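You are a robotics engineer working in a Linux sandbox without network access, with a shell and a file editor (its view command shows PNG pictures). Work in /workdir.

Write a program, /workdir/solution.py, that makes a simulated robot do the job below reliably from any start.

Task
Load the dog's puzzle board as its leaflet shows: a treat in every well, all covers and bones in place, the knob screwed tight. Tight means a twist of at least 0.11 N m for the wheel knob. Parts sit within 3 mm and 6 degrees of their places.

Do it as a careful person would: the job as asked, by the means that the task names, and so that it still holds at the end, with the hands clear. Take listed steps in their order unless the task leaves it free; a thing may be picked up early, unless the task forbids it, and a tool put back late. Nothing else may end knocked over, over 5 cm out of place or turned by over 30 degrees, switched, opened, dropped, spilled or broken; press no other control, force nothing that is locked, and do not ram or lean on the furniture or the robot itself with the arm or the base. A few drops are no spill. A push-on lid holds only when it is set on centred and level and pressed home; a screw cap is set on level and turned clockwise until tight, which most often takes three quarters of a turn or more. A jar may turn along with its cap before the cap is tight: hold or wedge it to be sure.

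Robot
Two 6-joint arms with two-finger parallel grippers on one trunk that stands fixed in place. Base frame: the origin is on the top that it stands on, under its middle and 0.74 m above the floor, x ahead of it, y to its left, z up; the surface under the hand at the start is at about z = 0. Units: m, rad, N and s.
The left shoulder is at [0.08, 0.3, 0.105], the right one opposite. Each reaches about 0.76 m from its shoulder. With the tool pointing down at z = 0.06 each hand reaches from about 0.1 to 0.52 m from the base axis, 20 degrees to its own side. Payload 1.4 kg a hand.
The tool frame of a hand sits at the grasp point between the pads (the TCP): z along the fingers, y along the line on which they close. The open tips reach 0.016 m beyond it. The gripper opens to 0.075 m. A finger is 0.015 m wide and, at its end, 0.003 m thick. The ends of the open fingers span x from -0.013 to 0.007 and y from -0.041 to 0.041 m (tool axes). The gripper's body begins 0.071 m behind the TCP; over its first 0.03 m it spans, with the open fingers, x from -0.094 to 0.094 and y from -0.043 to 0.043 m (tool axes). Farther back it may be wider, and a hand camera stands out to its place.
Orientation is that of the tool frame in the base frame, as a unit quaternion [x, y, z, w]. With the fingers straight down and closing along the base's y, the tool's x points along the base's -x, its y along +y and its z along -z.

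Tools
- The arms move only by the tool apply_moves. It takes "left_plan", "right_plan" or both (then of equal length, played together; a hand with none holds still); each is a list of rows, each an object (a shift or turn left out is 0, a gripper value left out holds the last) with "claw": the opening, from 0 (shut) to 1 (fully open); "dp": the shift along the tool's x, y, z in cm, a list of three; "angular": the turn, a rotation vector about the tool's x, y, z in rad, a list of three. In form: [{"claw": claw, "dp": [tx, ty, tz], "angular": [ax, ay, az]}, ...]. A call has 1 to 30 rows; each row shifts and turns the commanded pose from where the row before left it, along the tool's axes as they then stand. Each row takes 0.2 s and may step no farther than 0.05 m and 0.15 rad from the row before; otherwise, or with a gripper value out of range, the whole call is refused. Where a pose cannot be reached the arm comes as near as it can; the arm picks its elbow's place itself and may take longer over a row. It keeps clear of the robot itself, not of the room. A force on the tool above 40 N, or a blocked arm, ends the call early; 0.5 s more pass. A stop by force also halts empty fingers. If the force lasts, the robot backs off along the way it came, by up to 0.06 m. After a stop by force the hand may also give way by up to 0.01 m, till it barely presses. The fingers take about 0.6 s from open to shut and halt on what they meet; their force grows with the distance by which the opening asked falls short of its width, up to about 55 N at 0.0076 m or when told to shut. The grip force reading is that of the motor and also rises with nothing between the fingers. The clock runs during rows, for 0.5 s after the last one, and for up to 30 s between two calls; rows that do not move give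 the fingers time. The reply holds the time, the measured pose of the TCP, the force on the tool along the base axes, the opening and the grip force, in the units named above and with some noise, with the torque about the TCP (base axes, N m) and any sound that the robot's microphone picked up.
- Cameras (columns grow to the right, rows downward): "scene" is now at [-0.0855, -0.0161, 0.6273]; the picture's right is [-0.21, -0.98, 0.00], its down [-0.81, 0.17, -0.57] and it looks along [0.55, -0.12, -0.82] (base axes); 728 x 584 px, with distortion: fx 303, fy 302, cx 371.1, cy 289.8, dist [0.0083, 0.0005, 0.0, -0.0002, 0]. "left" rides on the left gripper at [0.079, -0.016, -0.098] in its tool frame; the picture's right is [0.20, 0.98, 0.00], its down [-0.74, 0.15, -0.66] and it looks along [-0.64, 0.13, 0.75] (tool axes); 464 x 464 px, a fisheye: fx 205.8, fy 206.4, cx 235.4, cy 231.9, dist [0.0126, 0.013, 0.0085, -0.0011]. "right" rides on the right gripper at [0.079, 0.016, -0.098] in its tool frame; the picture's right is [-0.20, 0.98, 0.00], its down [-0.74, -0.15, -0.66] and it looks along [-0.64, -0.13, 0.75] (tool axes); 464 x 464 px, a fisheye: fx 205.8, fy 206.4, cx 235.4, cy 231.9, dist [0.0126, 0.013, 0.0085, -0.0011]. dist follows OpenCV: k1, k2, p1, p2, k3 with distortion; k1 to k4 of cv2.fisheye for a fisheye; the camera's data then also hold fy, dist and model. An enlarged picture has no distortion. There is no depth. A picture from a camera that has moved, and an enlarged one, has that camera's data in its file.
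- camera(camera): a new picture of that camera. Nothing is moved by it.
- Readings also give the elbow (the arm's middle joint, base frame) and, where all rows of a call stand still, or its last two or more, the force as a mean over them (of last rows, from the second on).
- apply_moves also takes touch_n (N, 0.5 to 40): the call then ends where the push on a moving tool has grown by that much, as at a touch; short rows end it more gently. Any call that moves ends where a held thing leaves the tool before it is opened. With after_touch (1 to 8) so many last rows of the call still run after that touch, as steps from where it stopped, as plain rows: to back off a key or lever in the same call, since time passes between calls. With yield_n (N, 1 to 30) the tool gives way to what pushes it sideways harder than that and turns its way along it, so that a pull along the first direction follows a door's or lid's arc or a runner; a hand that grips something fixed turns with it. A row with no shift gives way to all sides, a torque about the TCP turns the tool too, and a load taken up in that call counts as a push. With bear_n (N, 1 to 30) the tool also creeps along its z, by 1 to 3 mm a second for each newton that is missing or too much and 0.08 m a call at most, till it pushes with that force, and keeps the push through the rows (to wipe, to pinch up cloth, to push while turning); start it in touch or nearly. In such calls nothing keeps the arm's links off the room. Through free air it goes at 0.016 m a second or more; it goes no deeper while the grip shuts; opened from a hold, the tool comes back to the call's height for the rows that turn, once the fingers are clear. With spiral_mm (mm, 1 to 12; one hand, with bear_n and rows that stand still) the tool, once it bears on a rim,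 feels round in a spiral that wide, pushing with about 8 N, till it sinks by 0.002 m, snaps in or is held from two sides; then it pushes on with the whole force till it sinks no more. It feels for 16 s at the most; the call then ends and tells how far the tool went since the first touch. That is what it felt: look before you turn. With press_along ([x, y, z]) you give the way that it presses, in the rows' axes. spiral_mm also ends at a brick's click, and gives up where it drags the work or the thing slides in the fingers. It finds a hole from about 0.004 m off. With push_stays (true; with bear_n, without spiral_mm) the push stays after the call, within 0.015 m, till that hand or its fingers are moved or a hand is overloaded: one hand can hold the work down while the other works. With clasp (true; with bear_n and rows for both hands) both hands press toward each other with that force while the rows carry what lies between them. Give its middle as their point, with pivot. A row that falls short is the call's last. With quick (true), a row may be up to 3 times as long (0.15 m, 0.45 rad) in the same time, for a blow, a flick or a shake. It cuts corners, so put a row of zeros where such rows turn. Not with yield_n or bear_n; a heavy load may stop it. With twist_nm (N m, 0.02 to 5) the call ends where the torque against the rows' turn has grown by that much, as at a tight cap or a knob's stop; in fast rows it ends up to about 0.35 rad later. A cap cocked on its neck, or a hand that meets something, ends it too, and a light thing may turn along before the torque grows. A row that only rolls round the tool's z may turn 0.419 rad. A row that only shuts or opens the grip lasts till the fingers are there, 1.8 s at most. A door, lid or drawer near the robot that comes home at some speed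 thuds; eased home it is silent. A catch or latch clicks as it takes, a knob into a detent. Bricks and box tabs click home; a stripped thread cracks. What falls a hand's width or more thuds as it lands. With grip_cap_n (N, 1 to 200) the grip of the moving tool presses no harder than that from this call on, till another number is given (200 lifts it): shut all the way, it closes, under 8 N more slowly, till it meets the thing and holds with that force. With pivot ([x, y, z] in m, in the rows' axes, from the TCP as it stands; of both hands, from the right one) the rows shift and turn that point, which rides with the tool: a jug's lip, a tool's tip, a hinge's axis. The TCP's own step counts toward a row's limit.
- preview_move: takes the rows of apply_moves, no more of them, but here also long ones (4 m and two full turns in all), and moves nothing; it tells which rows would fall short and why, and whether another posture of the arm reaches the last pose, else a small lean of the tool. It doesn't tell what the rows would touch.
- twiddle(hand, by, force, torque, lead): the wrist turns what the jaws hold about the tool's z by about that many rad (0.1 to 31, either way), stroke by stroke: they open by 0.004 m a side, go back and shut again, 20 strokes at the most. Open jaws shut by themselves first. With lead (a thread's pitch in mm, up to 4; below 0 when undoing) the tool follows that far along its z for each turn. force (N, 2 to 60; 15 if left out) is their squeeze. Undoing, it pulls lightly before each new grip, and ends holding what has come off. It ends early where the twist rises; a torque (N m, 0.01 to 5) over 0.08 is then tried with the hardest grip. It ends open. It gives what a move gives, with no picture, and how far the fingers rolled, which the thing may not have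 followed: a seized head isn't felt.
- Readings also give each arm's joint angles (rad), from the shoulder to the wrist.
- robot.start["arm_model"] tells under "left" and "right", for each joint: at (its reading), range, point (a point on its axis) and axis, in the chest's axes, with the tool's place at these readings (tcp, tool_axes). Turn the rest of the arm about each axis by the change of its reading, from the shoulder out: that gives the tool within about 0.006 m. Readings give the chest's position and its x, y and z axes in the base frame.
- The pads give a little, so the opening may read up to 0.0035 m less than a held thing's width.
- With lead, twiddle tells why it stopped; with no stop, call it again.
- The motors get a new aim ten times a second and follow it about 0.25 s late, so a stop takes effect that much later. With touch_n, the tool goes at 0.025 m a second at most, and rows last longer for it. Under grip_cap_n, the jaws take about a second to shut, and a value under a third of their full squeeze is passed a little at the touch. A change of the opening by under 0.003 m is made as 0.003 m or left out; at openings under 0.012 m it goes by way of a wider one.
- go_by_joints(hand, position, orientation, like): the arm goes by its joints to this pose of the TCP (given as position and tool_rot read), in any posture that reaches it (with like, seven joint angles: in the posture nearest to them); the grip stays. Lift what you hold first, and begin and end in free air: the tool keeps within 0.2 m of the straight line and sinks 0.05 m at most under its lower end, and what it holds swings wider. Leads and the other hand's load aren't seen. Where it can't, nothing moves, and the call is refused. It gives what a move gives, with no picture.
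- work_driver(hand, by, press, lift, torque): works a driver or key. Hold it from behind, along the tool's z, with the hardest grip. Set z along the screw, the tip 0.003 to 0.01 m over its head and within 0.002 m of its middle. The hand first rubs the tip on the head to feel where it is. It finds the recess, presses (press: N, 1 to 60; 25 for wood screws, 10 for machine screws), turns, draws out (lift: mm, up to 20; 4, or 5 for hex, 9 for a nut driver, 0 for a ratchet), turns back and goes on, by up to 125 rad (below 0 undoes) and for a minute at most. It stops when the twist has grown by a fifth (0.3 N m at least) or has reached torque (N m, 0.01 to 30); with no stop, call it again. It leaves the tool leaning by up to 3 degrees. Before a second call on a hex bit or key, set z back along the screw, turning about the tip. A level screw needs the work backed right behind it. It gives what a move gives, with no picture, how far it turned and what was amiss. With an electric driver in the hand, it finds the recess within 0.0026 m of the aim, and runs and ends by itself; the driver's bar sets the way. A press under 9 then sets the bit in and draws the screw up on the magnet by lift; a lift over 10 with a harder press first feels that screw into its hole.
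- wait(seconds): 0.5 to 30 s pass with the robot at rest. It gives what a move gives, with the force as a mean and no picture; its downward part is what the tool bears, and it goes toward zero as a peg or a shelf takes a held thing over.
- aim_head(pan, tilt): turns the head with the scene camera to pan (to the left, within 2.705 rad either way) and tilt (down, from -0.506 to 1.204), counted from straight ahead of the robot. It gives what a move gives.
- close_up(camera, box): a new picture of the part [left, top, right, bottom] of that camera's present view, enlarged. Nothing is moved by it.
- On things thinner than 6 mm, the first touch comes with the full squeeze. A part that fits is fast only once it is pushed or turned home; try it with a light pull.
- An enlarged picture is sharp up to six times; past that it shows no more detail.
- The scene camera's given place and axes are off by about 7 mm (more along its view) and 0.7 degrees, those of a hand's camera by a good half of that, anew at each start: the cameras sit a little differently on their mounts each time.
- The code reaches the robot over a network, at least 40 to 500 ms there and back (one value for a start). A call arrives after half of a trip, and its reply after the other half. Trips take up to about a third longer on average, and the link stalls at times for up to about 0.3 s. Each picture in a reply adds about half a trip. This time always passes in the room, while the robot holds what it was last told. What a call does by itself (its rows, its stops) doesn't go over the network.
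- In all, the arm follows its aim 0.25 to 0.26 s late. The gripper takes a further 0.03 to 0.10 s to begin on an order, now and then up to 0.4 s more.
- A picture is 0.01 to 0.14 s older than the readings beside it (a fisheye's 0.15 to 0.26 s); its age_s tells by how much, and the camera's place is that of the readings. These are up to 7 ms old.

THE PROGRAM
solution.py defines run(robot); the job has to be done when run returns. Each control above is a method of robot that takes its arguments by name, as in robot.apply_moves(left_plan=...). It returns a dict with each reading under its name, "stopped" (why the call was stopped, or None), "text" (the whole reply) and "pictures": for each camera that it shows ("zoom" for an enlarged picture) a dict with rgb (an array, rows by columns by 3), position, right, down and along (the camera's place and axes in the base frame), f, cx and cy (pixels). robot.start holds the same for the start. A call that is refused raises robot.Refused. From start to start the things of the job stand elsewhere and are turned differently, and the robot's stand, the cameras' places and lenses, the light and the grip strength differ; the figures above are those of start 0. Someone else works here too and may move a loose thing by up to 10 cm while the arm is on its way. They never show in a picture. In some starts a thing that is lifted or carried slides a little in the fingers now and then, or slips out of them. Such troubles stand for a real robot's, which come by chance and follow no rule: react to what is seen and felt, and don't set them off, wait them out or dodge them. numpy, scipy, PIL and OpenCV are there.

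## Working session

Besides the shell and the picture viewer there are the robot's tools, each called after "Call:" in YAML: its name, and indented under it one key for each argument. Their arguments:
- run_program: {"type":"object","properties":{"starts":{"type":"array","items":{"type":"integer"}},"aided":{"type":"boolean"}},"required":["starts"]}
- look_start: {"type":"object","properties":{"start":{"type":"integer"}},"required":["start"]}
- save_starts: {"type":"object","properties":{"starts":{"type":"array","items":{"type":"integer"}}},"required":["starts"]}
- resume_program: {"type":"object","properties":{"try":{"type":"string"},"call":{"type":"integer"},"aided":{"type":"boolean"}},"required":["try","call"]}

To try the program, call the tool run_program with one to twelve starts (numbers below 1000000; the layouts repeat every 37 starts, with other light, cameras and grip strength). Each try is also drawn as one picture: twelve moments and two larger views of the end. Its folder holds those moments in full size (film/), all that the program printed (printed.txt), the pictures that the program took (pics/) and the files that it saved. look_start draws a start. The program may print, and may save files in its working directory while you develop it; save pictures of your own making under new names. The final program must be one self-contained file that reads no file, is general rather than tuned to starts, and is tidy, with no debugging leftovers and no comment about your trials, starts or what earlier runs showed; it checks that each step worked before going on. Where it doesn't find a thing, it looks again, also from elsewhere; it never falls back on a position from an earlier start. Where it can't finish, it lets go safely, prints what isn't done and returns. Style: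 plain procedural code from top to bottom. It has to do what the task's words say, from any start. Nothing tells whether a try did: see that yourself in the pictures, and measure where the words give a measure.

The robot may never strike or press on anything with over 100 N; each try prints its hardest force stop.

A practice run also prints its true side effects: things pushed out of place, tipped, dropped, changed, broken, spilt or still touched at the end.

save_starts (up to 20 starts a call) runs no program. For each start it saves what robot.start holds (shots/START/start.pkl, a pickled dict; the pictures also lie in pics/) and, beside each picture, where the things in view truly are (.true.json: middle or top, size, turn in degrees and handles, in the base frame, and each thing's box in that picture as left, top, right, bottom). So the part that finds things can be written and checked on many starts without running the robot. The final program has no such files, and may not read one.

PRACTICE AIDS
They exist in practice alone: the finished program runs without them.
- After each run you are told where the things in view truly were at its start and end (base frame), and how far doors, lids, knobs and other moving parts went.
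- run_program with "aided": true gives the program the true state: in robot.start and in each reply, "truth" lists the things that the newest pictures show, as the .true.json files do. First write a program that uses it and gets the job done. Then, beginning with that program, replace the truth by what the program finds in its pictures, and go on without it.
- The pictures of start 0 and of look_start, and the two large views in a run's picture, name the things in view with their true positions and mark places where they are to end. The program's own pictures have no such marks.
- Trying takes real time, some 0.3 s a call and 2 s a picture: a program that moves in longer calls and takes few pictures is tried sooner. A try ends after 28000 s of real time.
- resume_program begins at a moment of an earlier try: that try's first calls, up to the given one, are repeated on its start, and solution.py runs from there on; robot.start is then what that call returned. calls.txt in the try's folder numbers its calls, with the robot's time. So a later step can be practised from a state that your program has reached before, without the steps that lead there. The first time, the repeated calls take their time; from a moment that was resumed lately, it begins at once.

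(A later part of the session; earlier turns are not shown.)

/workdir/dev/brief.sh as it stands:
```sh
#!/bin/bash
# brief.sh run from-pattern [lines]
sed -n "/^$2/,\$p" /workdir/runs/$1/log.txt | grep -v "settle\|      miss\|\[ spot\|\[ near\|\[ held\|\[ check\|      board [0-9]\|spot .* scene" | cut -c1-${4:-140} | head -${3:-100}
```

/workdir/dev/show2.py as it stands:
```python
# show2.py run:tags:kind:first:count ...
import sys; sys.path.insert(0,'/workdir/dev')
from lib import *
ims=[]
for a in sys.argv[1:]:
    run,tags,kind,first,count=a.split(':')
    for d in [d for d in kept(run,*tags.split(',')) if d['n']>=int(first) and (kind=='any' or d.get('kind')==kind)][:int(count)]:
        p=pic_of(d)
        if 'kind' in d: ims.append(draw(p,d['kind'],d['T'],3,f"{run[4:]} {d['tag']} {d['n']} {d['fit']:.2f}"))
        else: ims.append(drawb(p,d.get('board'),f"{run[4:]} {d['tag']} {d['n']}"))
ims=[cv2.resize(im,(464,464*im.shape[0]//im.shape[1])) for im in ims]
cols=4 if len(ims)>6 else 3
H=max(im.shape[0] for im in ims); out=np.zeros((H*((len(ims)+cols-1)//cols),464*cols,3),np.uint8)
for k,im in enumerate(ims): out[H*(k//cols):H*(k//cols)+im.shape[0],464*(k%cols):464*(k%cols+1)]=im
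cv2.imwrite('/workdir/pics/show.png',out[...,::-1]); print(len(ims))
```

Call:
run_program:
  starts: [0,1,2,3,4,5,6,11]
  aided: true

```text
start 0: the program ran to its end; ended at 874 s after 489 calls; force stops 0; side effects: none; picture: runs/017_start0/film.png
truly, at the start (base frame, m): puzzle board middle [0.36, -0.04, 0.033], turned -90.0 degrees; dog treat middle [0.381, 0.206, 0.01], turned -89.0 degrees; dog treat middle [0.428, 0.235, 0.01], turned -66.0 degrees; dog treat middle [0.427, 0.29, 0.01], turned -43.0 degrees; dog treat middle [0.379, 0.316, 0.01], turned -20.0 degrees; dog treat middle [0.332, 0.288, 0.01], turned 3.0 degrees; dog treat middle [0.333, 0.233, 0.01], turned 26.0 degrees; dog treat middle [0.38, 0.261, 0.01], turned 49.0 degrees; puzzle wheel middle [0.487, -0.388, 0.011], turned -97.0 degrees; hiding cup middle [0.445, -0.269, 0.021], turned 136.0 degrees; hiding cup middle [0.508, 0.014, 0.021], turned -22.0 degrees; puzzle slider middle [0.34, -0.298, 0.014], turned 112.0 degrees; locking bone middle [0.224, -0.284, 0.011], turned -40.0 degrees; puzzle slider middle [0.516, -0.09, 0.014], turned -35.0 degrees; locking bone middle [0.332, -0.423, 0.011], turned 83.0 degrees; wheel knob middle [0.127, -0.138, 0.011], turned -36.0 degrees
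truly, at the end (base frame, m): puzzle board middle [0.36, -0.04, 0.033], turned -90.0 degrees; dog treat middle [0.315, -0.049, 0.018], turned -65.0 degrees; dog treat middle [0.385, -0.166, 0.018], turned -134.0 degrees; dog treat middle [0.386, -0.107, 0.018], turned -107.0 degrees; dog treat middle [0.403, -0.049, 0.018], turned -110.0 degrees; puzzle wheel middle [0.361, 0.052, 0.044], turned -90.0 degrees; hiding cup middle [0.445, -0.269, 0.021], turned 136.0 degrees; hiding cup middle [0.508, 0.014, 0.021], turned -22.0 degrees; puzzle slider middle [0.34, -0.298, 0.014], turned 112.0 degrees; locking bone middle [0.224, -0.284, 0.011], turned -40.0 degrees; puzzle slider middle [0.516, -0.09, 0.014], turned -35.0 degrees; locking bone middle [0.332, -0.423, 0.011], turned 83.0 degrees; wheel knob middle [0.36, 0.052, 0.066], turned 36.0 degrees
Not done: knob, cup 1, cup 2, slider 1, slider 2, bone 1, bone 2 (no loose knob was found).

start 1: the program ran to its end; ended at 1084 s after 716 calls; force stops 0; side effects: none; picture: runs/017_start1/film.png
truly, at the start (base frame, m): puzzle board middle [0.322, -0.038, 0.033], turned -90.0 degrees; dog treat middle [0.307, 0.195, 0.01], turned -92.0 degrees; dog treat middle [0.355, 0.221, 0.01], turned -69.0 degrees; dog treat middle [0.357, 0.276, 0.01], turned -46.0 degrees; dog treat middle [0.31, 0.305, 0.01], turned -23.0 degrees; dog treat middle [0.262, 0.279, 0.01], turned 0.0 degrees; dog treat middle [0.26, 0.224, 0.01], turned 23.0 degrees; dog treat middle [0.308, 0.25, 0.01], turned 46.0 degrees; puzzle wheel middle [0.475, -0.416, 0.011], turned 99.0 degrees; hiding cup middle [0.458, 0.187, 0.021], turned 163.0 degrees; hiding cup middle [0.187, 0.082, 0.021], turned -124.0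 degrees; puzzle slider middle [0.153, -0.044, 0.014], turned -144.0 degrees; locking bone middle [0.14, -0.181, 0.011], turned 108.0 degrees; puzzle slider middle [0.469, -0.014, 0.014], turned 45.0 degrees; locking bone middle [0.233, -0.28, 0.011], turned 129.0 degrees; wheel knob middle [0.478, -0.228, 0.011], turned -73.0 degrees
truly, at the end (base frame, m): puzzle board middle [0.364, -0.028, 0.033], turned -77.0 degrees; dog treat middle [0.405, -0.087, 0.018], turned -122.0 degrees; dog treat middle [0.418, -0.145, 0.018], turned 76.0 degrees; puzzle wheel middle [0.342, 0.061, 0.044], turned -76.0 degrees; hiding cup middle [0.326, -0.045, 0.047], turned 178.0 degrees; hiding cup middle [0.406, -0.026, 0.047], turned -120.0 degrees; puzzle slider middle [0.405, -0.087, 0.04], turned 103.0 degrees; locking bone middle [0.369, -0.155, 0.037], turned 103.0 degrees; puzzle slider middle [0.419, -0.144, 0.04], turned -77.0 degrees; locking bone middle [0.354, -0.099, 0.037], turned -77.0 degrees; wheel knob middle [0.343, 0.062, 0.066], turned -69.0 degrees

start 2: the program ran to its end; ended at 860 s after 475 calls; force stops 0; side effects: none; picture: runs/017_start2/film.png
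truly, at the start (base frame, m): puzzle board middle [0.282, 0.036, 0.033], turned 72.0 degrees; dog treat middle [0.427, 0.29, 0.01], turned -94.0 degrees; dog treat middle [0.476, 0.314, 0.01], turned -71.0 degrees; dog treat middle [0.48, 0.369, 0.01], turned -48.0 degrees; dog treat middle [0.435, 0.4, 0.01], turned -25.0 degrees; dog treat middle [0.385, 0.376, 0.01], turned -2.0 degrees; dog treat middle [0.381, 0.321, 0.01], turned 21.0 degrees; dog treat middle [0.431, 0.345, 0.01], turned 44.0 degrees; puzzle wheel middle [0.495, -0.215, 0.011], turned -90.0 degrees; hiding cup middle [0.501, 0.054, 0.021], turned 104.0 degrees; hiding cup middle [0.29, -0.199, 0.021], turned 143.0 degrees; puzzle slider middle [0.084, -0.108, 0.014], turned 51.0 degrees; locking bone middle [0.359, -0.289, 0.011], turned -36.0 degrees; puzzle slider middle [0.181, -0.267, 0.014], turned -127.0 degrees; locking bone middle [0.506, -0.345, 0.011], turned -49.0 degrees; wheel knob middle [0.503, -0.075, 0.011], turned 70.0 degrees
truly, at the end (base frame, m): puzzle board middle [0.282, 0.036, 0.033], turned 72.0 degrees; dog treat middle [0.322, 0.03, 0.018], turned -67.0 degrees; dog treat middle [0.276, 0.107, 0.018], turned 17.0 degrees; dog treat middle [0.295, 0.162, 0.018], turned -4.0 degrees; dog treat middle [0.243, 0.056, 0.018], turned 48.0 degrees; puzzle wheel middle [0.254, -0.052, 0.044], turned 72.0 degrees; hiding cup middle [0.501, 0.054, 0.021], turned 104.0 degrees; hiding cup middle [0.29, -0.199, 0.021], turned 143.0 degrees; puzzle slider middle [0.084, -0.108, 0.014], turned 51.0 degrees; locking bone middle [0.359, -0.289, 0.011], turned -36.0 degrees; puzzle slider middle [0.181, -0.267, 0.014], turned -127.0 degrees; locking bone middle [0.506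, -0.345, 0.011], turned -49.0 degrees; wheel knob middle [0.254, -0.051, 0.066], turned 104.0 degrees
Not done: knob, cup 1, cup 2, slider 1, slider 2, bone 1, bone 2 (no loose knob was found).

start 3: the program crashed; ended at 1335 s after 731 calls; force stops 0; side effects: dp slider0 is still touched; picture: runs/017_start3/film.png
truly, at the start (base frame, m): puzzle board middle [0.275, -0.045, 0.033], turned 0.0 degrees; dog treat middle [0.352, 0.241, 0.01], turned -105.0 degrees; dog treat middle [0.405, 0.255, 0.01], turned -82.0 degrees; dog treat middle [0.419, 0.309, 0.01], turned -59.0 degrees; dog treat middle [0.379, 0.347, 0.01], turned -36.0 degrees; dog treat middle [0.326, 0.333, 0.01], turned -13.0 degrees; dog treat middle [0.312, 0.28, 0.01], turned 10.0 degrees; dog treat middle [0.366, 0.294, 0.01], turned 33.0 degrees; puzzle wheel middle [0.489, -0.422, 0.011], turned 82.0 degrees; hiding cup middle [0.531, 0.295, 0.021], turned 108.0 degrees; hiding cup middle [0.286, 0.128, 0.021], turned 179.0 degrees; puzzle slider middle [0.251, -0.481, 0.014], turned -146.0 degrees; locking bone middle [0.291, -0.399, 0.011], turned -180.0 degrees; puzzle slider middle [0.285, -0.28, 0.014], turned -94.0 degrees; locking bone middle [0.195, -0.375, 0.011], turned 171.0 degrees; wheel knob middle [0.267, -0.197, 0.011], turned 4.0 degrees
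truly, at the end (base frame, m): puzzle board middle [0.29, -0.013, 0.033], turned 10.0 degrees; dog treat middle [0.407, 0.031, 0.018], turned -49.0 degrees; dog treat middle [0.351, 0.023, 0.018], turned -36.0 degrees; puzzle wheel middle [0.199, -0.028, 0.044], turned 10.0 degrees; hiding cup middle [0.304, -0.053, 0.047], turned 58.0 degrees; hiding cup middle [0.29, 0.029, 0.047], turned -171.0 degrees; puzzle slider middle [0.362, -0.029, 0.05], turned 11.0 degrees; locking bone middle [0.291, -0.399, 0.011], turned -180.0 degrees; puzzle slider middle [0.356, 0.026, 0.045], turned 10.0 degrees; locking bone middle [0.195, -0.375, 0.011], turned 171.0 degrees; wheel knob middle [0.199, -0.028, 0.066], turned 35.0 degrees; puzzle leaflet middle [0.673, -0.031, 0.133], turned -91.0 degrees; treat tray middle [0.366, 0.294, 0.005], turned -105.0 degrees
Traceback (most recent call last):
  File "solution.py", line 1821, in run
    load(S, S['todo'][0])
    ~~~~^^^^^^^^^^^^^^^^^
  File "solution.py", line 1779, in load
    T = fit_in(S, hand, place)
  File "solution.py", line 1654, in fit_in
    if sink(S, hand, board, target, {'wheel': POST_TOP - 8 * MM, 'knob': 2.6 * MM}.get(kind, 4 * MM)):
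       ~~~~^^^^^^^^^^^^^^^^^^^^^^^^^^^^^^^^^^^^^^^^^^^^^^^^^^^^^^^^^^^^^^^^^^^^^^^^^^^^^^^^^^^^^^^^^^
  File "solution.py", line 1618, in sink
    board, miss = sight(S, hand, target)
                  ~~~~~^^^^^^^^^^^^^^^^^
  File "solution.py", line 1581, in sight
    measure_held(S, hand, pics[1])
    ~~~~~~~~~~~~^^^^^^^^^^^^^^^^^^
  File "solution.py", line 1525, in measure_held
    other, other_fit = fit_part(zoom, kind, [guess], spread * [2, 1, 3, 1, 3, 1], pivot, 4 * MM)
                       ~~~~~~~~^^^^^^^^^^^^^^^^^^^^^^^^^^^^^^^^^^^^^^^^^^^^^^^^^^^^^^^^^^^^^^^^^
  File "solution.py", line 743, in fit_part
    T, fitting, wanted = align([pic], edges, T, prior, spread, pivot, reaches)
                         ~~~~~^^^^^^^^^^^^^^^^^^^^^^^^^^^^^^^^^^^^^^^^^^^^^^^^
  File "solution.py", line 437, in align
    found = [(pic, *edges(pic, T, reach)) for pic in pics]
                    ~~~~~^^^^^^^^^^^^^^^
  File "solution.py", line 740, in edges
    return part_edges(pic, kind, T, reach)
  File "solution.py", line 683, in part_edges
    points, uv, normals = part_outline(pic, kind, T)
                          ~~~~~~~~~~~~^^^^^^^^^^^^^^
  File "solution.py", line 664, in part_outline
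    keep = ~within(flatten(T, other), flatten(T, points), -0.002)
            ~~~~~~^^^^^^^^^^^^^^^^^^^^^^^^^^^^^^^^^^^^^^^^^^^^^^^
  File "solution.py", line 641, in within
    toward = spots[:, None] - corners[None]
             ~~~~~~~~~~~~~~~^~~~~~~~~~~~~~~
numpy._core._exceptions._ArrayMemoryError: Unable to allocate 4.91 GiB for an array with shape (6591461, 50, 2) and data type float64

start 4: the program ran to its end; ended at 1054 s after 599 calls; force stops 0; side effects: none; picture: runs/017_start4/film.png
truly, at the start (base frame, m): puzzle board middle [0.362, 0.274, 0.033], turned -92.0 degrees; dog treat middle [0.377, 0.533, 0.01], turned -73.0 degrees; dog treat middle [0.415, 0.573, 0.01], turned -50.0 degrees; dog treat middle [0.399, 0.625, 0.01], turned -27.0 degrees; dog treat middle [0.346, 0.638, 0.01], turned -4.0 degrees; dog treat middle [0.308, 0.598, 0.01], turned 19.0 degrees; dog treat middle [0.324, 0.546, 0.01], turned 42.0 degrees; dog treat middle [0.362, 0.585, 0.01], turned 65.0 degrees; puzzle wheel middle [0.379, -0.004, 0.011], turned 106.0 degrees; hiding cup middle [0.508, 0.417, 0.021], turned -105.0 degrees; hiding cup middle [0.523, 0.192, 0.021], turned 167.0 degrees; puzzle slider middle [0.17, 0.199, 0.014], turned 65.0 degrees; locking bone middle [0.206, -0.065, 0.011], turned -80.0 degrees; puzzle slider middle [0.121, -0.084, 0.014], turned 135.0 degrees; locking bone middle [0.123, 0.093, 0.011], turned 176.0 degrees; wheel knob middle [0.487, 0.116, 0.011], turned 80.0 degrees
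truly, at the end (base frame, m): puzzle board middle [0.362, 0.274, 0.033], turned -92.0 degrees; puzzle wheel middle [0.365, 0.365, 0.044], turned -92.0 degrees; hiding cup middle [0.403, 0.265, 0.047], turned -106.0 degrees; hiding cup middle [0.319, 0.267, 0.047], turned 165.0 degrees; puzzle slider middle [0.386, 0.204, 0.04], turned 88.0 degrees; locking bone middle [0.33, 0.15, 0.037], turned -92.0 degrees; puzzle slider middle [0.384, 0.147, 0.04], turned -92.0 degrees; locking bone middle [0.332, 0.208, 0.037], turned 88.0 degrees; wheel knob middle [0.365, 0.366, 0.066], turned 87.0 degrees; juicer lid middle [0.37, -0.335, 0.046], turned -90.0 degrees

start 5: the program crashed; ended at 1120 s after 674 calls; force stops 0; side effects: dp slider0 is still touched; picture: runs/017_start5/film.png
truly, at the start (base frame, m): puzzle board middle [0.338, -0.055, 0.033], turned -94.0 degrees; dog treat middle [0.298, 0.214, 0.01], turned -75.0 degrees; dog treat middle [0.337, 0.252, 0.01], turned -52.0 degrees; dog treat middle [0.322, 0.306, 0.01], turned -29.0 degrees; dog treat middle [0.269, 0.32, 0.01], turned -6.0 degrees; dog treat middle [0.23, 0.281, 0.01], turned 17.0 degrees; dog treat middle [0.244, 0.228, 0.01], turned 40.0 degrees; dog treat middle [0.283, 0.267, 0.01], turned 63.0 degrees; puzzle wheel middle [0.601, -0.372, 0.011], turned 58.0 degrees; hiding cup middle [0.483, 0.203, 0.021], turned 57.0 degrees; hiding cup middle [0.491, -0.12, 0.021], turned -17.0 degrees; puzzle slider middle [0.144, -0.146, 0.014], turned -2.0 degrees; locking bone middle [0.375, -0.386, 0.011], turned -83.0 degrees; puzzle slider middle [0.427, -0.3, 0.014], turned -156.0 degrees; locking bone middle [0.232, -0.385, 0.011], turned -7.0 degrees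; wheel knob middle [0.48, -0.388, 0.011], turned 81.0 degrees
truly, at the end (base frame, m): puzzle board middle [0.378, -0.048, 0.033], turned -81.0 degrees; dog treat middle [0.415, -0.11, 0.018], turned -134.0 degrees; dog treat middle [0.422, -0.17, 0.018], turned 68.0 degrees; puzzle wheel middle [0.363, 0.042, 0.044], turned -79.0 degrees; hiding cup middle [0.338, -0.063, 0.047], turned -165.0 degrees; hiding cup middle [0.42, -0.05, 0.047], turned -8.0 degrees; puzzle slider middle [0.361, -0.124, 0.055], turned -82.0 degrees; locking bone middle [0.375, -0.386, 0.011], turned -83.0 degrees; puzzle slider middle [0.427, -0.3, 0.014], turned -156.0 degrees; locking bone middle [0.232, -0.385, 0.011], turned -7.0 degrees; wheel knob middle [0.363, 0.043, 0.066], turned 169.0 degrees; puzzle leaflet middle [0.678, -0.051, 0.133], turned -91.0 degrees; treat tray middle [0.283, 0.267, 0.005], turned -75.0 degrees
Traceback (most recent call last):
  File "solution.py", line 1821, in run
    load(S, S['todo'][0])
    ~~~~^^^^^^^^^^^^^^^^^
  File "solution.py", line 1779, in load
    T = fit_in(S, hand, place)
  File "solution.py", line 1644, in fit_in
    board = line_up(S, hand, over, place['play'])
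  File "solution.py", line 1594, in line_up
    board, miss = sight(S, hand, over)
                  ~~~~~^^^^^^^^^^^^^^^
  File "solution.py", line 1581, in sight
    measure_held(S, hand, pics[1])
    ~~~~~~~~~~~~^^^^^^^^^^^^^^^^^^
  File "solution.py", line 1525, in measure_held
    other, other_fit = fit_part(zoom, kind, [guess], spread * [2, 1, 3, 1, 3, 1], pivot, 4 * MM)
                       ~~~~~~~~^^^^^^^^^^^^^^^^^^^^^^^^^^^^^^^^^^^^^^^^^^^^^^^^^^^^^^^^^^^^^^^^^
  File "solution.py", line 743, in fit_part
    T, fitting, wanted = align([pic], edges, T, prior, spread, pivot, reaches)
                         ~~~~~^^^^^^^^^^^^^^^^^^^^^^^^^^^^^^^^^^^^^^^^^^^^^^^^
  File "solution.py", line 437, in align
    found = [(pic, *edges(pic, T, reach)) for pic in pics]
                    ~~~~~^^^^^^^^^^^^^^^
  File "solution.py", line 740, in edges
    return part_edges(pic, kind, T, reach)
  File "solution.py", line 683, in part_edges
    points, uv, normals = part_outline(pic, kind, T)
                          ~~~~~~~~~~~~^^^^^^^^^^^^^^
  File "solution.py", line 664, in part_outline
    keep = ~within(flatten(T, other), flatten(T, points), -0.002)
            ~~~~~~^^^^^^^^^^^^^^^^^^^^^^^^^^^^^^^^^^^^^^^^^^^^^^^
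  File "solution.py", line 641, in within
    toward = spots[:, None] - corners[None]
             ~~~~~~~~~~~~~~~^~~~~~~~~~~~~~~
numpy._core._exceptions._ArrayMemoryError: Unable to allocate 5.10 GiB for an array with shape (6577168, 52, 2) and data type float64

start 6: the program ran to its end; ended at 1008 s after 640 calls; force stops 0; side effects: none; picture: runs/017_start6/film.png
truly, at the start (base frame, m): puzzle board middle [0.288, -0.076, 0.033], turned 21.0 degrees; dog treat middle [0.464, 0.227, 0.01], turned -93.0 degrees; dog treat middle [0.513, 0.252, 0.01], turned -70.0 degrees; dog treat middle [0.516, 0.307, 0.01], turned -47.0 degrees; dog treat middle [0.47, 0.337, 0.01], turned -24.0 degrees; dog treat middle [0.421, 0.312, 0.01], turned -1.0 degrees; dog treat middle [0.418, 0.257, 0.01], turned 22.0 degrees; dog treat middle [0.467, 0.282, 0.01], turned 45.0 degrees; puzzle wheel middle [0.448, -0.413, 0.011], turned 15.0 degrees; hiding cup middle [0.164, 0.208, 0.021], turned -73.0 degrees; hiding cup middle [0.511, -0.092, 0.021], turned 83.0 degrees; puzzle slider middle [0.309, -0.349, 0.014], turned -149.0 degrees; locking bone middle [0.327, -0.518, 0.011], turned 89.0 degrees; puzzle slider middle [0.201, -0.395, 0.014], turned 152.0 degrees; locking bone middle [0.278, -0.267, 0.011], turned -3.0 degrees; wheel knob middle [0.497, -0.258, 0.011], turned -169.0 degrees
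truly, at the end (base frame, m): puzzle board middle [0.288, -0.076, 0.033], turned 21.0 degrees; dog treat middle [0.342, -0.027, 0.018], turned -107.0 degrees; dog treat middle [0.31, -0.112, 0.018], turned 164.0 degrees; puzzle wheel middle [0.202, -0.108, 0.044], turned 20.0 degrees; hiding cup middle [0.28, -0.035, 0.047], turned -34.0 degrees; hiding cup middle [0.31, -0.111, 0.047], turned 91.0 degrees; puzzle slider middle [0.342, -0.026, 0.04], turned -159.0 degrees; locking bone middle [0.416, -0.056, 0.037], turned -160.0 degrees; puzzle slider middle [0.396, -0.006, 0.04], turned 20.0 degrees; locking bone middle [0.36, -0.077, 0.037], turned 21.0 degrees; wheel knob middle [0.201, -0.108, 0.066], turned -176.0 degrees

start 11: the program crashed; ended at 1380 s after 880 calls; force stops 13, the hardest at 44 N; side effects: dp slider1 is still touched; picture: runs/017_start11/film.png
truly, at the start (base frame, m): puzzle board middle [0.344, -0.072, 0.033], turned -89.0 degrees; dog treat middle [0.479, 0.185, 0.01], turned -88.0 degrees; dog treat middle [0.526, 0.214, 0.01], turned -65.0 degrees; dog treat middle [0.524, 0.269, 0.01], turned -42.0 degrees; dog treat middle [0.476, 0.295, 0.01], turned -19.0 degrees; dog treat middle [0.429, 0.266, 0.01], turned 4.0 degrees; dog treat middle [0.431, 0.211, 0.01], turned 27.0 degrees; dog treat middle [0.478, 0.24, 0.01], turned 50.0 degrees; puzzle wheel middle [0.587, -0.388, 0.011], turned -174.0 degrees; hiding cup middle [0.487, -0.042, 0.021], turned 104.0 degrees; hiding cup middle [0.497, -0.2, 0.021], turned -27.0 degrees; puzzle slider middle [0.202, -0.22, 0.014], turned 75.0 degrees; locking bone middle [0.352, -0.31, 0.011], turned -71.0 degrees; puzzle slider middle [0.259, -0.401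, 0.014], turned -86.0 degrees; locking bone middle [0.438, -0.371, 0.011], turned 177.0 degrees; wheel knob middle [0.334, -0.445, 0.011], turned -160.0 degrees
truly, at the end (base frame, m): puzzle board middle [0.377, -0.111, 0.033], turned -78.0 degrees; dog treat middle [0.429, -0.225, 0.018], turned -142.0 degrees; dog treat middle [0.418, -0.174, 0.018], turned 61.0 degrees; puzzle wheel middle [0.358, -0.022, 0.044], turned -83.0 degrees; hiding cup middle [0.338, -0.128, 0.047], turned 117.0 degrees; hiding cup middle [0.42, -0.111, 0.047], turned -14.0 degrees; puzzle slider middle [0.399, -0.176, 0.04], turned 103.0 degrees; locking bone middle [0.352, -0.31, 0.011], turned -71.0 degrees; puzzle slider middle [0.371, -0.196, 0.084], turned 102.0 degrees; locking bone middle [0.438, -0.371, 0.011], turned 177.0 degrees; wheel knob middle [0.358, -0.021, 0.066], turned -117.0 degrees; puzzle leaflet middle [0.684, -0.09, 0.133], turned -90.0 degrees
Traceback (most recent call last):
  File "solution.py", line 1821, in run
    load(S, S['todo'][0])
    ~~~~^^^^^^^^^^^^^^^^^
  File "solution.py", line 1779, in load
    T = fit_in(S, hand, place)
  File "solution.py", line 1654, in fit_in
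    if sink(S, hand, board, target, {'wheel': POST_TOP - 8 * MM, 'knob': 2.6 * MM}.get(kind, 4 * MM)):
       ~~~~^^^^^^^^^^^^^^^^^^^^^^^^^^^^^^^^^^^^^^^^^^^^^^^^^^^^^^^^^^^^^^^^^^^^^^^^^^^^^^^^^^^^^^^^^^
  File "solution.py", line 1618, in sink
    board, miss = sight(S, hand, target)
                  ~~~~~^^^^^^^^^^^^^^^^^
  File "solution.py", line 1581, in sight
    measure_held(S, hand, pics[1])
    ~~~~~~~~~~~~^^^^^^^^^^^^^^^^^^
  File "solution.py", line 1525, in measure_held
    other, other_fit = fit_part(zoom, kind, [guess], spread * [2, 1, 3, 1, 3, 1], pivot, 4 * MM)
                       ~~~~~~~~^^^^^^^^^^^^^^^^^^^^^^^^^^^^^^^^^^^^^^^^^^^^^^^^^^^^^^^^^^^^^^^^^
  File "solution.py", line 743, in fit_part
    T, fitting, wanted = align([pic], edges, T, prior, spread, pivot, reaches)
                         ~~~~~^^^^^^^^^^^^^^^^^^^^^^^^^^^^^^^^^^^^^^^^^^^^^^^^
  File "solution.py", line 437, in align
    found = [(pic, *edges(pic, T, reach)) for pic in pics]
                    ~~~~~^^^^^^^^^^^^^^^
  File "solution.py", line 740, in edges
    return part_edges(pic, kind, T, reach)
  File "solution.py", line 683, in part_edges
    points, uv, normals = part_outline(pic, kind, T)
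                          ~~~~~~~~~~~~^^^^^^^^^^^^^^
  File "solution.py", line 661, in part_outline
    points, sides = walk(corners)
                    ~~~~^^^^^^^^^
  File "solution.py", line 653, in walk
    at = np.arange(0, lengths[-1], PARTS[kind]['radius'] / 22 / np.linalg.norm(T[:3, 3]))
numpy._core._exceptions._ArrayMemoryError: Unable to allocate 16.7 GiB for an array with shape (2246957487,) and data type float64
```

```bash
cd /workdir && dev/brief.sh 017_start0 knob 44 150 | grep -v "held\|travel"; echo; for r in 1 5; do dev/brief.sh 017_start$r slider 45 150| grep -v "travel\|spot\|near"; echo; done
```

```text
knob time 436.6 call 295
  plan left 0.32 tilt 0.0 from [ 129.6  -133.98    0.86] via False
    spot knob left [ 131.6  -133.98] 0.0 fit 0.92 vs [3.7, 3.9, 2.1, 0.0]
    near look 0.94 [ 0.21  0.38 -0.28] vs [3.9, 4.2, 1.8, 0.0]
    gripped 30.6 16.8 True
     miss [ 0.17  1.   15.26  0.36 -0.27 -0.3 ]
     miss [0.79 0.98 0.25 0.18 0.05 0.21]
     miss [-0.38 -0.58 -0.19  0.03  0.26  0.35]
     miss [-0.27  0.09 -0.99 -0.02 -0.12  0.01]
      pressed [0.55 0.54 5.86] [3.5, -2.3, 6.2]
     miss [ 0.32 -0.11  0.12 -0.08  0.04 -0.17]
     stroke 200 of 200 turns 0.56 felt 0.04 None [-1.9, 2.1, -1.2] vs [-3.2, 10.3, 0.1, 0.0]
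     stroke 205 of 205 turns 1.12 felt 0.07 None [1.3, -1.0, -0.6] vs [-2.8, 10.6, 0.4, 0.0]
     stroke 205 of 205 turns 1.69 felt 0.07 None [-0.2, 0.8, 0.0] vs [-3.4, 10.1, 1.6, 0.0]
     stroke 205 of 205 turns 2.26 felt 0.07 None [-0.3, -0.7, -0.1] vs [-2.6, 10.8, 1.5, 0.0]
     stroke 205 of 205 turns 2.83 felt 0.02 None [0.3, -0.4, -0.3] vs [-2.6, 10.7, 2.3, 0.0]
     stroke 205 of 205 turns 3.4 felt 0.0 None [1.1, 0.2, -0.8] vs [-2.7, 10.9, 0.3, 0.0]
     stroke 205 of 205 turns 3.97 felt 0.03 None [0.3, 1.1, 0.0] vs [-2.7, 10.5, 1.1, 0.0]
     stroke 205 of 205 turns 4.54 felt 0.02 None [0.6, -0.3, 0.0] vs [-2.4, 11.2, -0.3, 0.0]
     stroke 205 of 205 turns 5.11 felt 0.04 None [-0.4, 1.1, 0.4] vs [-2.5, 11.0, -0.1, 0.0]
     stroke 205 of 205 turns 5.68 felt 0.04 None [1.7, -1.4, 0.4] vs [-2.4, 10.9, 1.7, 0.0]
   STOPPED apply_moves 773.4 stopped in row 27 (left hand): the torque grew by the amount asked; the commanded pose is now the measured one
     stroke 125 of 205 turns 6.03 felt -0.15 None [1.0, 0.8, -0.6] vs [-3.1, 10.3, 0.7, 0.0]
     stroke 20 of 60 turns 6.08 felt 0.4 0.24 [0.2, 0.7, -0.1] vs [-4.3, 9.5, 0.8, 0.0]
     check knob 0.48 [-0.1   0.2   0.52 -0.28 -0.13  0.  ] vs [-3.1, 10.8, 0.3, 0.0]
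   NOT SEATED knob
knob time 796.4 call 434
  plan left 0.3 tilt 0.0 from [355.92  62.3   55.5 ] via False
    spot knob left [365.92  68.3 ] 67.0 fit 0.38 vs [-3.0, 10.3, 12.1, 0.0]
knob time 799.5 call 437
  board from head 0.98

slider 1 time 824.7 call 516
  plan right 0.0 tilt 0.0 from [149.19 -44.02   0.81] via False
    gripped 15.8 15.8 True
      held 0.99 [-0.13  0.27  0.21  0.19 -0.35  0.46]
     miss [ 0.84  1.1  18.07 -0.63 -0.36 -0.08]
      held 0.99 [ 0.37  0.11 -0.4  -0.21 -0.1  -0.1 ]
     miss [-0.96 -0.92  0.1   0.47 -0.02 -0.07]
      held 0.97 [-0.07 -0.08  0.22  0.01 -0.03 -0.  ]
     miss [ 0.39 -0.7   0.28 -0.24 -0.31 -0.04]
      held 0.97 [ 0.05  0.1  -0.19  0.06  0.    0.02]
     miss [ 0.06 -0.39  0.5  -0.22 -0.23 -0.08]
      pressed [ 0.35 -2.43  9.24] [0.0, 0.5, 4.8]
      held search
      held 0.95 [ -1.96   0.07   0.19  -0.16 -10.03  -0.38]
     miss [ 1.3  -0.68  4.11 -0.48 -9.63 -0.02]
      pressed [ 0.59 -1.86 10.86] [-0.2, -0.7, 6.6]
      held search
      held 0.99 [-1.96  0.01  0.02  0.   -8.07 -0.11]
     miss [ 2.03 -0.85  3.72 -0.9  -7.91  0.37]
      pressed [ 0.97 -1.53 11.99] [1.3, 1.7, 6.7]
      held search
      held 1.0 [-0.69 -0.02 -0.21 -0.05 -7.62 -0.19]
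     miss [ 1.08 -0.63  3.78 -0.27 -7.41  0.71]
     to push 52.98
      pressed [-30.33  -3.56   3.32] [-7.5, -0.7, 1.4]
     to push 33.7
      pressed [-16.42  -0.05   2.2 ] [-8.8, -6.2, 0.6]
     to push 16.63
      pressed [ 7.45  8.07 -1.72] [-8.5, -5.8, 2.6]
      board search 20 349
   NOT SEATED slider 1
slider 1 time 895.2 call 569
  plan right 0.0 tilt 0.0 from [ 344.55 -107.04   26.  ] via False
   MOVED slider [16.74  7.46  7.31]
  board from head 0.78
  survey board vs [-3.2, 0.6, 0.0, 0.6] tray [300. 250.] 90.0
  walls (np.float64(-0.8), np.float64(0.45000000000000107))
  survey found {'treat': 7, 'wheel': 1, 'knob': 1, 'cup': 2, 'slider': 2, 'bone': 2}
slider 1 time 910.5 call 581

slider 1 time 952.4 call 550
  plan right 0.0 tilt 0.0 from [ 133.96 -144.56    1.05] via False
    gripped 15.6 17.5 True
      held 1.0 [0.33 0.64 0.26 0.11 0.31 0.25]
     miss [ 1.84 -0.61 18.07 -0.51  0.34  0.11]
      held 0.99 [ 0.32  0.03 -0.29 -0.24 -0.44 -0.09]
     miss [-0.38 -0.45 -0.36  0.06 -0.15  0.06]
      held 0.98 [ 0.05 -0.06 -0.05 -0.21 -0.11 -0.06]
     miss [-0.29 -0.57 -0.56  0.34 -0.19  0.11]
      held 0.99 [ 0.01  0.01  0.02  0.05 -0.14 -0.  ]
     miss [-0.21 -0.1  -0.62  0.24 -0.35 -0.46]
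      pressed [-0.03 -2.7   9.81] [0.8, 0.8, 6.2]
      held search
      held 0.98 [ -1.13   0.18   0.01   0.03 -11.09  -0.05]
     miss [  0.88  -0.38   4.3   -0.49 -10.28  -0.12]
      pressed [-0.07 -2.73 10.91] [-0.4, -0.1, 5.9]
      held search
      held 1.0 [-1.71  0.04 -0.49  0.03 -9.23  0.56]
     miss [ 1.95  0.31  4.1  -0.66 -8.67 -0.09]
      pressed [ 0.02 -1.88 11.35] [-0.1, 2.5, 5.6]
      held search
      held 0.97 [-0.36 -0.02 -0.32 -0.06 -9.19  0.77]
     miss [ 1.3   0.17  3.88 -0.51 -8.63  0.24]
     to push 53.17
      pressed [-37.99  -2.02   6.1 ] [-10.0, -0.1, 2.8]
     to push 42.34
      pressed [ 5.2   8.18 -4.58] [-7.2, -4.3, -1.1]
     to push -8.44
      board search 31 351
   NOT SEATED slider 1
slider 1 time 1023.5 call 597
  plan right 0.0 tilt 0.0 from [ 348.52 -127.7    26.  ] via False
   MOVED slider [10.46  7.82  8.56]
  board from head 0.78
  survey board vs [-8.1, -3.1, 0.0, -1.0] tray [280. 265.] 105.0
  walls (np.float64(-0.8), np.float64(0.44500000000000095))
  survey found {'treat': 7, 'wheel': 1, 'knob': 1, 'cup': 2, 'slider': 2, 'bone': 2}
slider 1 time 1040.6 call 610
  plan right 0.0 tilt 0.0 from [ 358.99 -119.88   34.56] via False
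```

```bash
cd /workdir && for r in 3 11; do dev/brief.sh 017_start$r slider 200 130| grep -v "travel\|spot\|near\|held\|walls\|survey\|gripped" | head -50; echo; done; for r in 4 6 1; do dev/brief.sh 017_start$r cup 400 130| grep  "^[a-z]\|pressed\|to push\|check\|STUCK\|NOT" | tr '\n' ';' | sed 's/   */ /g; s/;\([a-z]\)/\n\1/g' | cut -c1-420; echo; done
```

```text
slider 1 time 994.0 call 518
  plan right 0.0 tilt 0.0 from [ 282.31 -277.87    3.41] via False
     miss [-4.57  0.39 16.77 -0.02  1.54 -0.13]
     miss [-1.55 -0.42  0.15  0.16  0.14  0.5 ]
     miss [ 1.42 -0.42  1.74 -0.07 -0.46 -0.14]
     miss [-3.43 -0.48  1.4   0.15  0.22 -0.12]
     miss [ 1.08 -0.97 -1.71 -0.17 -3.51  0.52]
     miss [ 0.07  1.    0.05 -0.08 -0.42 -0.99]
     miss [-1.03  0.53 -0.78  0.59  0.05  0.73]
     miss [ 0.67  0.41 -0.47  0.61 -0.19 -0.11]
      pressed [2.25 0.47 8.91] [1.5, 0.1, 4.2]
     miss [-0.32 -0.73  3.88 -0.15  1.71  3.29]
      pressed [ 1.56 -0.11 10.14] [0.5, 0.0, 4.7]
     miss [ 3.   -3.41  3.6  -1.48 -4.16  1.34]
      pressed [-1.4   3.89 11.16] [0.4, -0.2, 5.3]
     miss [ 2.18 -2.66  3.27 -0.68 -1.3  -1.4 ]
     to push 50.45
      pressed [  1.37 -43.61   2.27] [2.4, -7.3, 2.8]
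     to push 47.74
      pressed [  0.74 -38.64   3.48] [0.7, -9.1, 0.4]
     to push 42.66
      pressed [  5.61 -10.38   1.34] [-5.9, -9.5, -1.4]
      board search 29 274
   NOT SEATED slider 1
slider 1 time 1118.7 call 593
  plan right 0.0 tilt 0.0 from [339.94 -16.38  26.  ] via False
slider 1 time 1122.1 call 596
  board from head 0.75
  plan right 0.0 tilt 0.0 from [ 248.7  -475.69    5.71] via False
     miss [ 2.52  3.25 22.7  13.84  3.38 -0.14]
     miss [ 3.38 -2.01  1.24 -0.4  -0.62 -0.06]
     miss [ 2.38  4.9  -0.    0.68 -0.48 -0.07]
     miss [ 2.15  4.28  0.15  0.83 -0.56  0.11]
     miss [-8.49  9.26  5.2  25.37 10.66  3.77]
     miss [-6.94 -0.16 -4.53  0.36  3.72  8.55]
     miss [-1.42  5.91 -5.62  0.17  4.58  8.37]
     miss [-1.43  5.88 -5.66  1.35  4.87  8.02]
      pressed [-0.37  5.48  9.62] [-7.9, -4.0, 6.5]
     miss [-1.62  6.13  4.06  1.76  5.76  9.37]
      pressed [-0.44  5.82 11.38] [-8.3, -2.5, 6.5]
     miss [-1.64  6.13  4.1   1.01  6.27  9.69]
      pressed [ 0.64  6.38 12.49] [-4.9, -0.2, 7.9]
     miss [-1.61  6.04  4.06  0.82  5.86  9.96]
   STUCK slider 1
      board search 67 214
     miss [ -46.42   -5.65   11.13  -20.49    1.86 -159.44]
     miss [ 1.42 -0.03 11.58 -1.96 -1.3   1.32]
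     miss [-0.79  0.35 -0.31 -0.46  0.12  0.45]
     miss [-0.83  0.68  1.33 -0.08  0.07 -0.2 ]
     miss [ 0.53  0.99  0.33  0.07 -0.47  0.17]

slider 1 time 954.0 call 579
  plan right 0.0 tilt 0.0 from [ 198.   -223.3    -1.73] via False
     miss [-0.18  1.02 18.95 -0.18 -0.1  -0.3 ]
     miss [-0.65 -0.27 -1.03  0.41 -0.46  0.18]
     miss [ 0.26  0.39  0.85  0.17  0.11 -0.15]
      pressed [ 1.2  -1.91  9.44] [1.8, 1.9, 6.1]
     miss [ 1.8  -1.05  4.16 -0.12 -9.09  0.18]
      pressed [ 1.41 -0.85 10.57] [-0.6, 0.3, 5.8]
     miss [ 1.93 -1.35  3.8  -0.48 -8.55  0.47]
      pressed [ 1.81 -1.97 11.3 ] [-0.6, 0.5, 6.0]
     miss [ 1.57 -1.51  3.95 -0.33 -9.13  0.76]
     to push 50.99
      pressed [-26.12  -4.87   2.43] [-6.1, 0.5, 1.4]
     to push 28.74
      pressed [-25.27  -1.67   1.92] [-7.5, 0.2, 0.1]
     to push 27.69
      pressed [-2.31  0.73  1.68] [0.3, 1.8, 2.0]
      board search 39 335
   NOT SEATED slider 1
slider 1 time 1013.0 call 625
  plan right 0.0 tilt 0.0 from [ 366.98 -182.97   26.  ] via False
slider 1 time 1021.2 call 629
  plan right 0.0 tilt 0.0 from [ 255.05 -401.17    2.38] via False
      board search 25 292
  board from head 0.8
     miss [ 1.5   2.36 22.28  0.23 -0.24 -0.02]
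     miss [ 0.26  4.61 20.64  1.65 10.51  2.22]
   STOPPED apply_moves 1064.2 stopped in row 4 (right hand): the force on the tool passed its limit at 44 N (the readings are from
     miss [ 0.68 -1.1  21.86  0.78  3.68  1.53]
   STOPPED apply_moves 1070.7 stopped in row 3 (right hand): the force on the tool passed its limit at 41 N (the readings are from
     miss [  1.52 -10.32  21.68   0.06  -0.1    1.13]
   STOPPED apply_moves 1076.7 stopped in row 2 (right hand): the force on the tool passed its limit at 43 N (the readings are from
     miss [  1.72 -25.3   23.    -4.37   0.07   0.78]
     miss [-0.84 12.49 22.23  2.37  0.32  0.19]
     miss [-0.8  12.5  22.36  3.26  0.32 -0.45]
     miss [-0.8  12.44 22.24  3.04  0.27 -0.34]
      pressed [ 7.54  2.14 31.45] [-0.1, -2.4, 34.5]
     miss [-0.67 11.82 32.33  5.12  0.9  -0.34]
   STOPPED apply_moves 1095.5 stopped in row 18 (right hand): the force on the tool passed its limit at 40 N (the readings are fro
     miss [-1.25 12.37 34.38  5.51  1.15 -0.3 ]
      pressed [ 9.99  3.09 37.34] [-1.7, -1.8, 25.1]
     miss [-0.83 11.   31.85  5.51  0.72  0.65]
   STUCK slider 1
     miss [-0.93  8.89 17.15  1.92  0.21  0.06]
   STOPPED apply_moves 1115.0 stopped in row 3 (right hand): the force on the tool passed its limit at 44 N (the readings are from
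     miss [-3.57  9.06 19.02  3.62  1.04  0.01]
     miss [-2.87  8.97 17.03  2.55  1.34 -0.18]
   STOPPED apply_moves 1123.5 stopped in row 2 (right hand): the force on the tool passed its limit at 42 N (the readings are from
     miss [-5.33  8.53 19.08  2.27  1.95 -0.21]
     miss [-4.92  8.19 16.99  3.19  1.54  0.4 ]

cup 1 time 806.1 call 428; pressed [ 1.21 -0.22 11.84] [2.6, -0.7, 7.5]; pressed [-0.69 0.15 7.35] [-0.3, 0.3, 4.3]; check cup 1 0.76 [-0.64 0.43 0.08 1.12 0.98 -0. ] vs [-9.2, 4.3, 0.6, 0.0]
cup 2 time 848.6 call 456; pressed [-0.62 -0.4 6.22] [1.1, 0.2, 5.8]; check cup 2 0.77 [-0.17 -0.62 -0.14 0.37 -0.2 -0. ] vs [-10.4, 3.5, 0.1, 0.0]
slider 1 time 899.8 call 496; pressed [-0.16 -1.06 6.5 ] [0.9, 0.5, 3.9]; to push 54.26; pressed [-2.21 0.11 0.72] [-2.0, 0.0, 0.1]; to push -0.36; to push -0.36; check slider 1 1.0 [-0. 0.19 -0. 0. -0. -0.32] vs [-10.3, 4.6, 0.2, -0.3]
slider 2 time 937.5 call 525; pressed [ 1.17 -0.53 5.62] [0.9, -0.6, 3.4]; to push 51.38; pressed [-1.52 0.11 0.65] [-2.9, 0.7, -0.7]; to push -1.37; to push -1.37; check slider 2 1.0 [-0.02 1.24 -0.69 -1.31 -0.06 -0.04] vs [-9.3, 4.3, -0.2, 0.1]
bone 1 time 986.7 call 554; pressed [-0.6 0.5 6.57] [-0.2, 0.6, 4.4]; check bone 1 0.65 [-0.93 -0.42 0.56 0.1 0.34 0.02] vs [-10.0, 4.2, 1.1, 0.1]
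bone 2 time 1017.9 call 576; pressed [0.14 0.26 6.23] [0.0, -0.1, 5.1]; check bone 2 0.7 [-0.84 -0.56 0.53 0.05 0.41 -0.16] vs [-10.2, 4.3, 0.9, -0.1];

cup 1 time 733.5 call 424; pressed [ 0.91 -0.69 6.33] [1.2, -1.5, 4.8]; check cup 1 0.74 [ 0.12 -0.53 0.12 0.06 0.27 0. ] vs [-0.8, -4.0, -0.3, 0.0]
cup 2 time 767.9 call 448; pressed [0.33 0.69 6.73] [0.3, -0.5, 3.1]; pressed [-0.05 1.6 8.57] [-2.1, -0.6, 4.6]; check cup 2 0.82 [-0.46 0.83 0.3 0.83 1.56 0. ] vs [-5.3, -5.8, 0.3, 0.0]
slider 1 time 823.6 call 491; pressed [0.3 0.66 6.07] [1.9, -0.5, 2.8]; to push 53.39; pressed [ 0.44 -2.05 0.96] [-1.1, -2.5, -0.3]; to push -0.49; to push -0.49; check slider 1 1.0 [ 0. 0.35 -0. 0. 0. 0.01] vs [-2.3, -6.5, -0.3, -1.6]
slider 2 time 871.1 call 532; pressed [-1.18 0.09 7.42] [1.4, 0.9, 3.5]; pressed [-1.29 1.13 9.55] [0.8, 0.1, 4.7]; pressed [-0.64 1.14 11.43] [1.4, -0.5, 4.7]; to push 52.21; pressed [ 0.88 -2.77 0.72] [-2.0, -1.2, -0.6]; to push 0.55; to push 0.55; check slider 2 0.95 [ 0. 0.12 -0. 0. -0. -0.63] vs [-2.1, -7.3, 0.1, -1.3]
bone 1 time 935.7 call 586; pressed [-0.35 -0.36 6.09] [0.1, -0.9, 3.2]; check bone 1 0.95 [-0.53 -0.31 0.7 0.03 0.37 0.03] vs [-2.4, -7.6, 1.0, -1.8]
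bone 2 time 965.4 call 610; pressed [0.4 0.48 7.41] [1.9, 1.4, 3.6]; check bone 2 0.94 [ 0.83 0. 0.62 0.06 0.43 -0.33] vs [-4.2, -8.7, 0.6, -1.1];

cup 1 time 744.2 call 449; pressed [-0.67 -0.1 6.47] [2.5, 1.4, 1.9]; check cup 1 0.79 [-0.81 -0.47 0.44 0.51 1.65 -0. ] vs [-3.3, 0.8, 0.3, 0.0]
cup 2 time 776.9 call 476; pressed [ 0.45 -0.58 5.8 ] [0.6, -0.1, 0.8]; pressed [-0.09 -0.93 8.3 ] [0.2, 0.3, 2.7]; check cup 2 0.63 [ 0.71 0.4 0.11 -0.36 -0.53 -0. ] vs [-3.5, 0.3, -0.1, 0.0]
slider 1 time 824.7 call 516; pressed [ 0.35 -2.43 9.24] [0.0, 0.5, 4.8]; pressed [ 0.59 -1.86 10.86] [-0.2, -0.7, 6.6]; pressed [ 0.97 -1.53 11.99] [1.3, 1.7, 6.7]; to push 52.98; pressed [-30.33 -3.56 3.32] [-7.5, -0.7, 1.4]; to push 33.7; pressed [-16.42 -0.05 2.2 ] [-8.8, -6.2, 0.6]; to push 16.63; pressed [ 7.45 8.07 -1.72] [-8.5, -5.8, 2.6]; NOT SEATED slider 1
slider 1 time 895.2 call 569
slider 1 time 910.5 call 581; pressed [ 0.13 0.24 12.82] [3.0, 3.0, 9.0]; pressed [-0.18 0.47 8.87] [-0.1, -1.1, 3.4]; to push 54.01; pressed [-3.18 -1.05 1.35] [-2.7, -1.1, -1.8]; to push 0.88; to push 0.88; check slider 1 1.0 [-0.01 -1.01 0.44 0.33 -0.02 0.03] vs [-3.2, -1.2, 0.1, 0.6]
slider 2 time 963.7 call 620; pressed [1.86 1.16 6.65] [0.9, 0.0, 2.2]; to push 46.83; pressed [-0.15 -0.51 1.17] [-1.4, -0.9, 0.3]; to push -1.95; to push -1.95; check slider 2 0.94 [ 1.6 0.72 -1.05 0.17 0.17 0.12] vs [-1.1, -2.2, -1.7, 0.6]
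bone 1 time 1005.3 call 657; pressed [0.99 0.78 6.42] [1.8, 0.7, 4.2]; check bone 1 0.77 [-1.4 0.65 0.88 0.07 0.09 -0.09] vs [-3.3, 1.1, 0.7, 0.6]
bone 2 time 1042.8 call 684; pressed [0.56 0.17 6.3 ] [-0.4, -0.7, 1.7]; check bone 2 0.93 [-0.81 1.35 0.63 0.29 -0.41 -0.15] vs [-3.5, -0.8, 0.6, 0.5];
```

```bash
cd /workdir && python dev/show2.py 017_start0:check:knob:0:1 017_start2:check:knob:0:1 017_start4:check:knob:0:1 017_start6:check:knob:0:1 017_start0:held:knob:0:1 017_start3:held:knob:0:1;  grep -h "check knob" runs/017*/log.txt | cut -c1-100; grep -h "stroke" runs/017*/log.txt | awk '$7!="felt" || 1' | grep -v None | cut -c1-100; grep -c stroke runs/017*/log.txt; grep -h "STOPPED" runs/017*/log.txt | cut -c1-200 | sed 's/[0-9.]\+/N/g' | sort | uniq -c
```

```text
6
     check knob 0.48 [-0.1   0.2   0.52 -0.28 -0.13  0.  ] vs [-3.1, 10.8, 0.3, 0.0]
     check knob 0.76 [-0.17 -1.02  0.25  0.1  -0.32  0.  ] vs [-5.2, 0.7, 0.1, 0.0]
     check knob 0.64 [-0.13 -0.76  0.33  0.09 -0.11 -0.  ] vs [-6.1, -1.1, -0.6, 0.0]
     check knob 0.43 [-0.2   0.97  0.14 -0.04  0.67 -0.  ] vs [-3.0, 7.2, -0.4, 0.0]
     check knob 0.7 [-0.14  0.06  0.73 -0.08 -0.15  0.  ] vs [-1.7, -0.7, 0.6, 0.0]
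     check knob 0.53 [-0.45  0.03  0.39  0.24  0.12  0.  ] vs [-10.1, 2.5, 0.1, 0.0]
     check knob 0.74 [-0.34 -0.02  0.61  0.12 -0.05  0.  ] vs [-5.1, -1.5, 0.7, 0.0]
     check knob 0.66 [-0.19  0.26  0.68 -0.33  0.22 -0.  ] vs [-2.8, -2.9, -0.0, 0.0]
     stroke 20 of 60 turns 6.08 felt 0.4 0.24 [0.2, 0.7, -0.1] vs [-4.3, 9.5, 0.8, 0.0]
     stroke 10 of 60 turns 6.03 felt 0.32 0.24 [-2.0, -3.9, -0.2] vs [-3.1, -0.7, -0.6, 0.0]
     stroke 5 of 60 turns 6.15 felt 0.35 0.24 [0.2, 1.7, 0.0] vs [-5.5, -1.6, 1.0, 0.0]
     stroke 10 of 60 turns 6.1 felt 0.34 0.25 [0.8, 0.9, 0.4] vs [-2.7, 7.0, 0.0, 0.0]
     stroke 5 of 60 turns 6.06 felt 0.28 0.2 [0.6, -0.1, 0.1] vs [-2.0, -0.6, 1.0, 0.0]
     stroke 20 of 60 turns 6.1 felt 0.44 0.23 [0.1, 0.7, -0.4] vs [-10.2, -0.2, 0.2, 0.0]
     stroke 30 of 60 turns 6.06 felt 0.27 0.25 [2.9, 3.0, 2.7] vs [-7.5, 0.5, 3.0, 0.0]
     stroke 15 of 60 turns 6.06 felt 0.36 0.22 [0.5, 2.3, 1.5] vs [-0.2, -4.2, -0.7, 0.0]
runs/017_start0/log.txt:12
runs/017_start1/log.txt:11
runs/017_start11/log.txt:12
runs/017_start2/log.txt:12
runs/017_start3/log.txt:11
runs/017_start4/log.txt:11
runs/017_start5/log.txt:11
runs/017_start6/log.txt:11
      1    STOPPED apply_moves N stopped in row N (left hand): the held thing left the tool; the commanded pose is now the measured one
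      2    STOPPED apply_moves N stopped in row N (left hand): the torque grew by the amount asked; the commanded pose is now the measured one
     13    STOPPED apply_moves N stopped in row N (right hand): the force on the tool passed its limit at N N (the readings are from after the stop); the commanded pose is now the measured one
      5    STOPPED apply_moves N stopped in row N (right hand): the torque grew by the amount asked; the commanded pose is now the measured one
```

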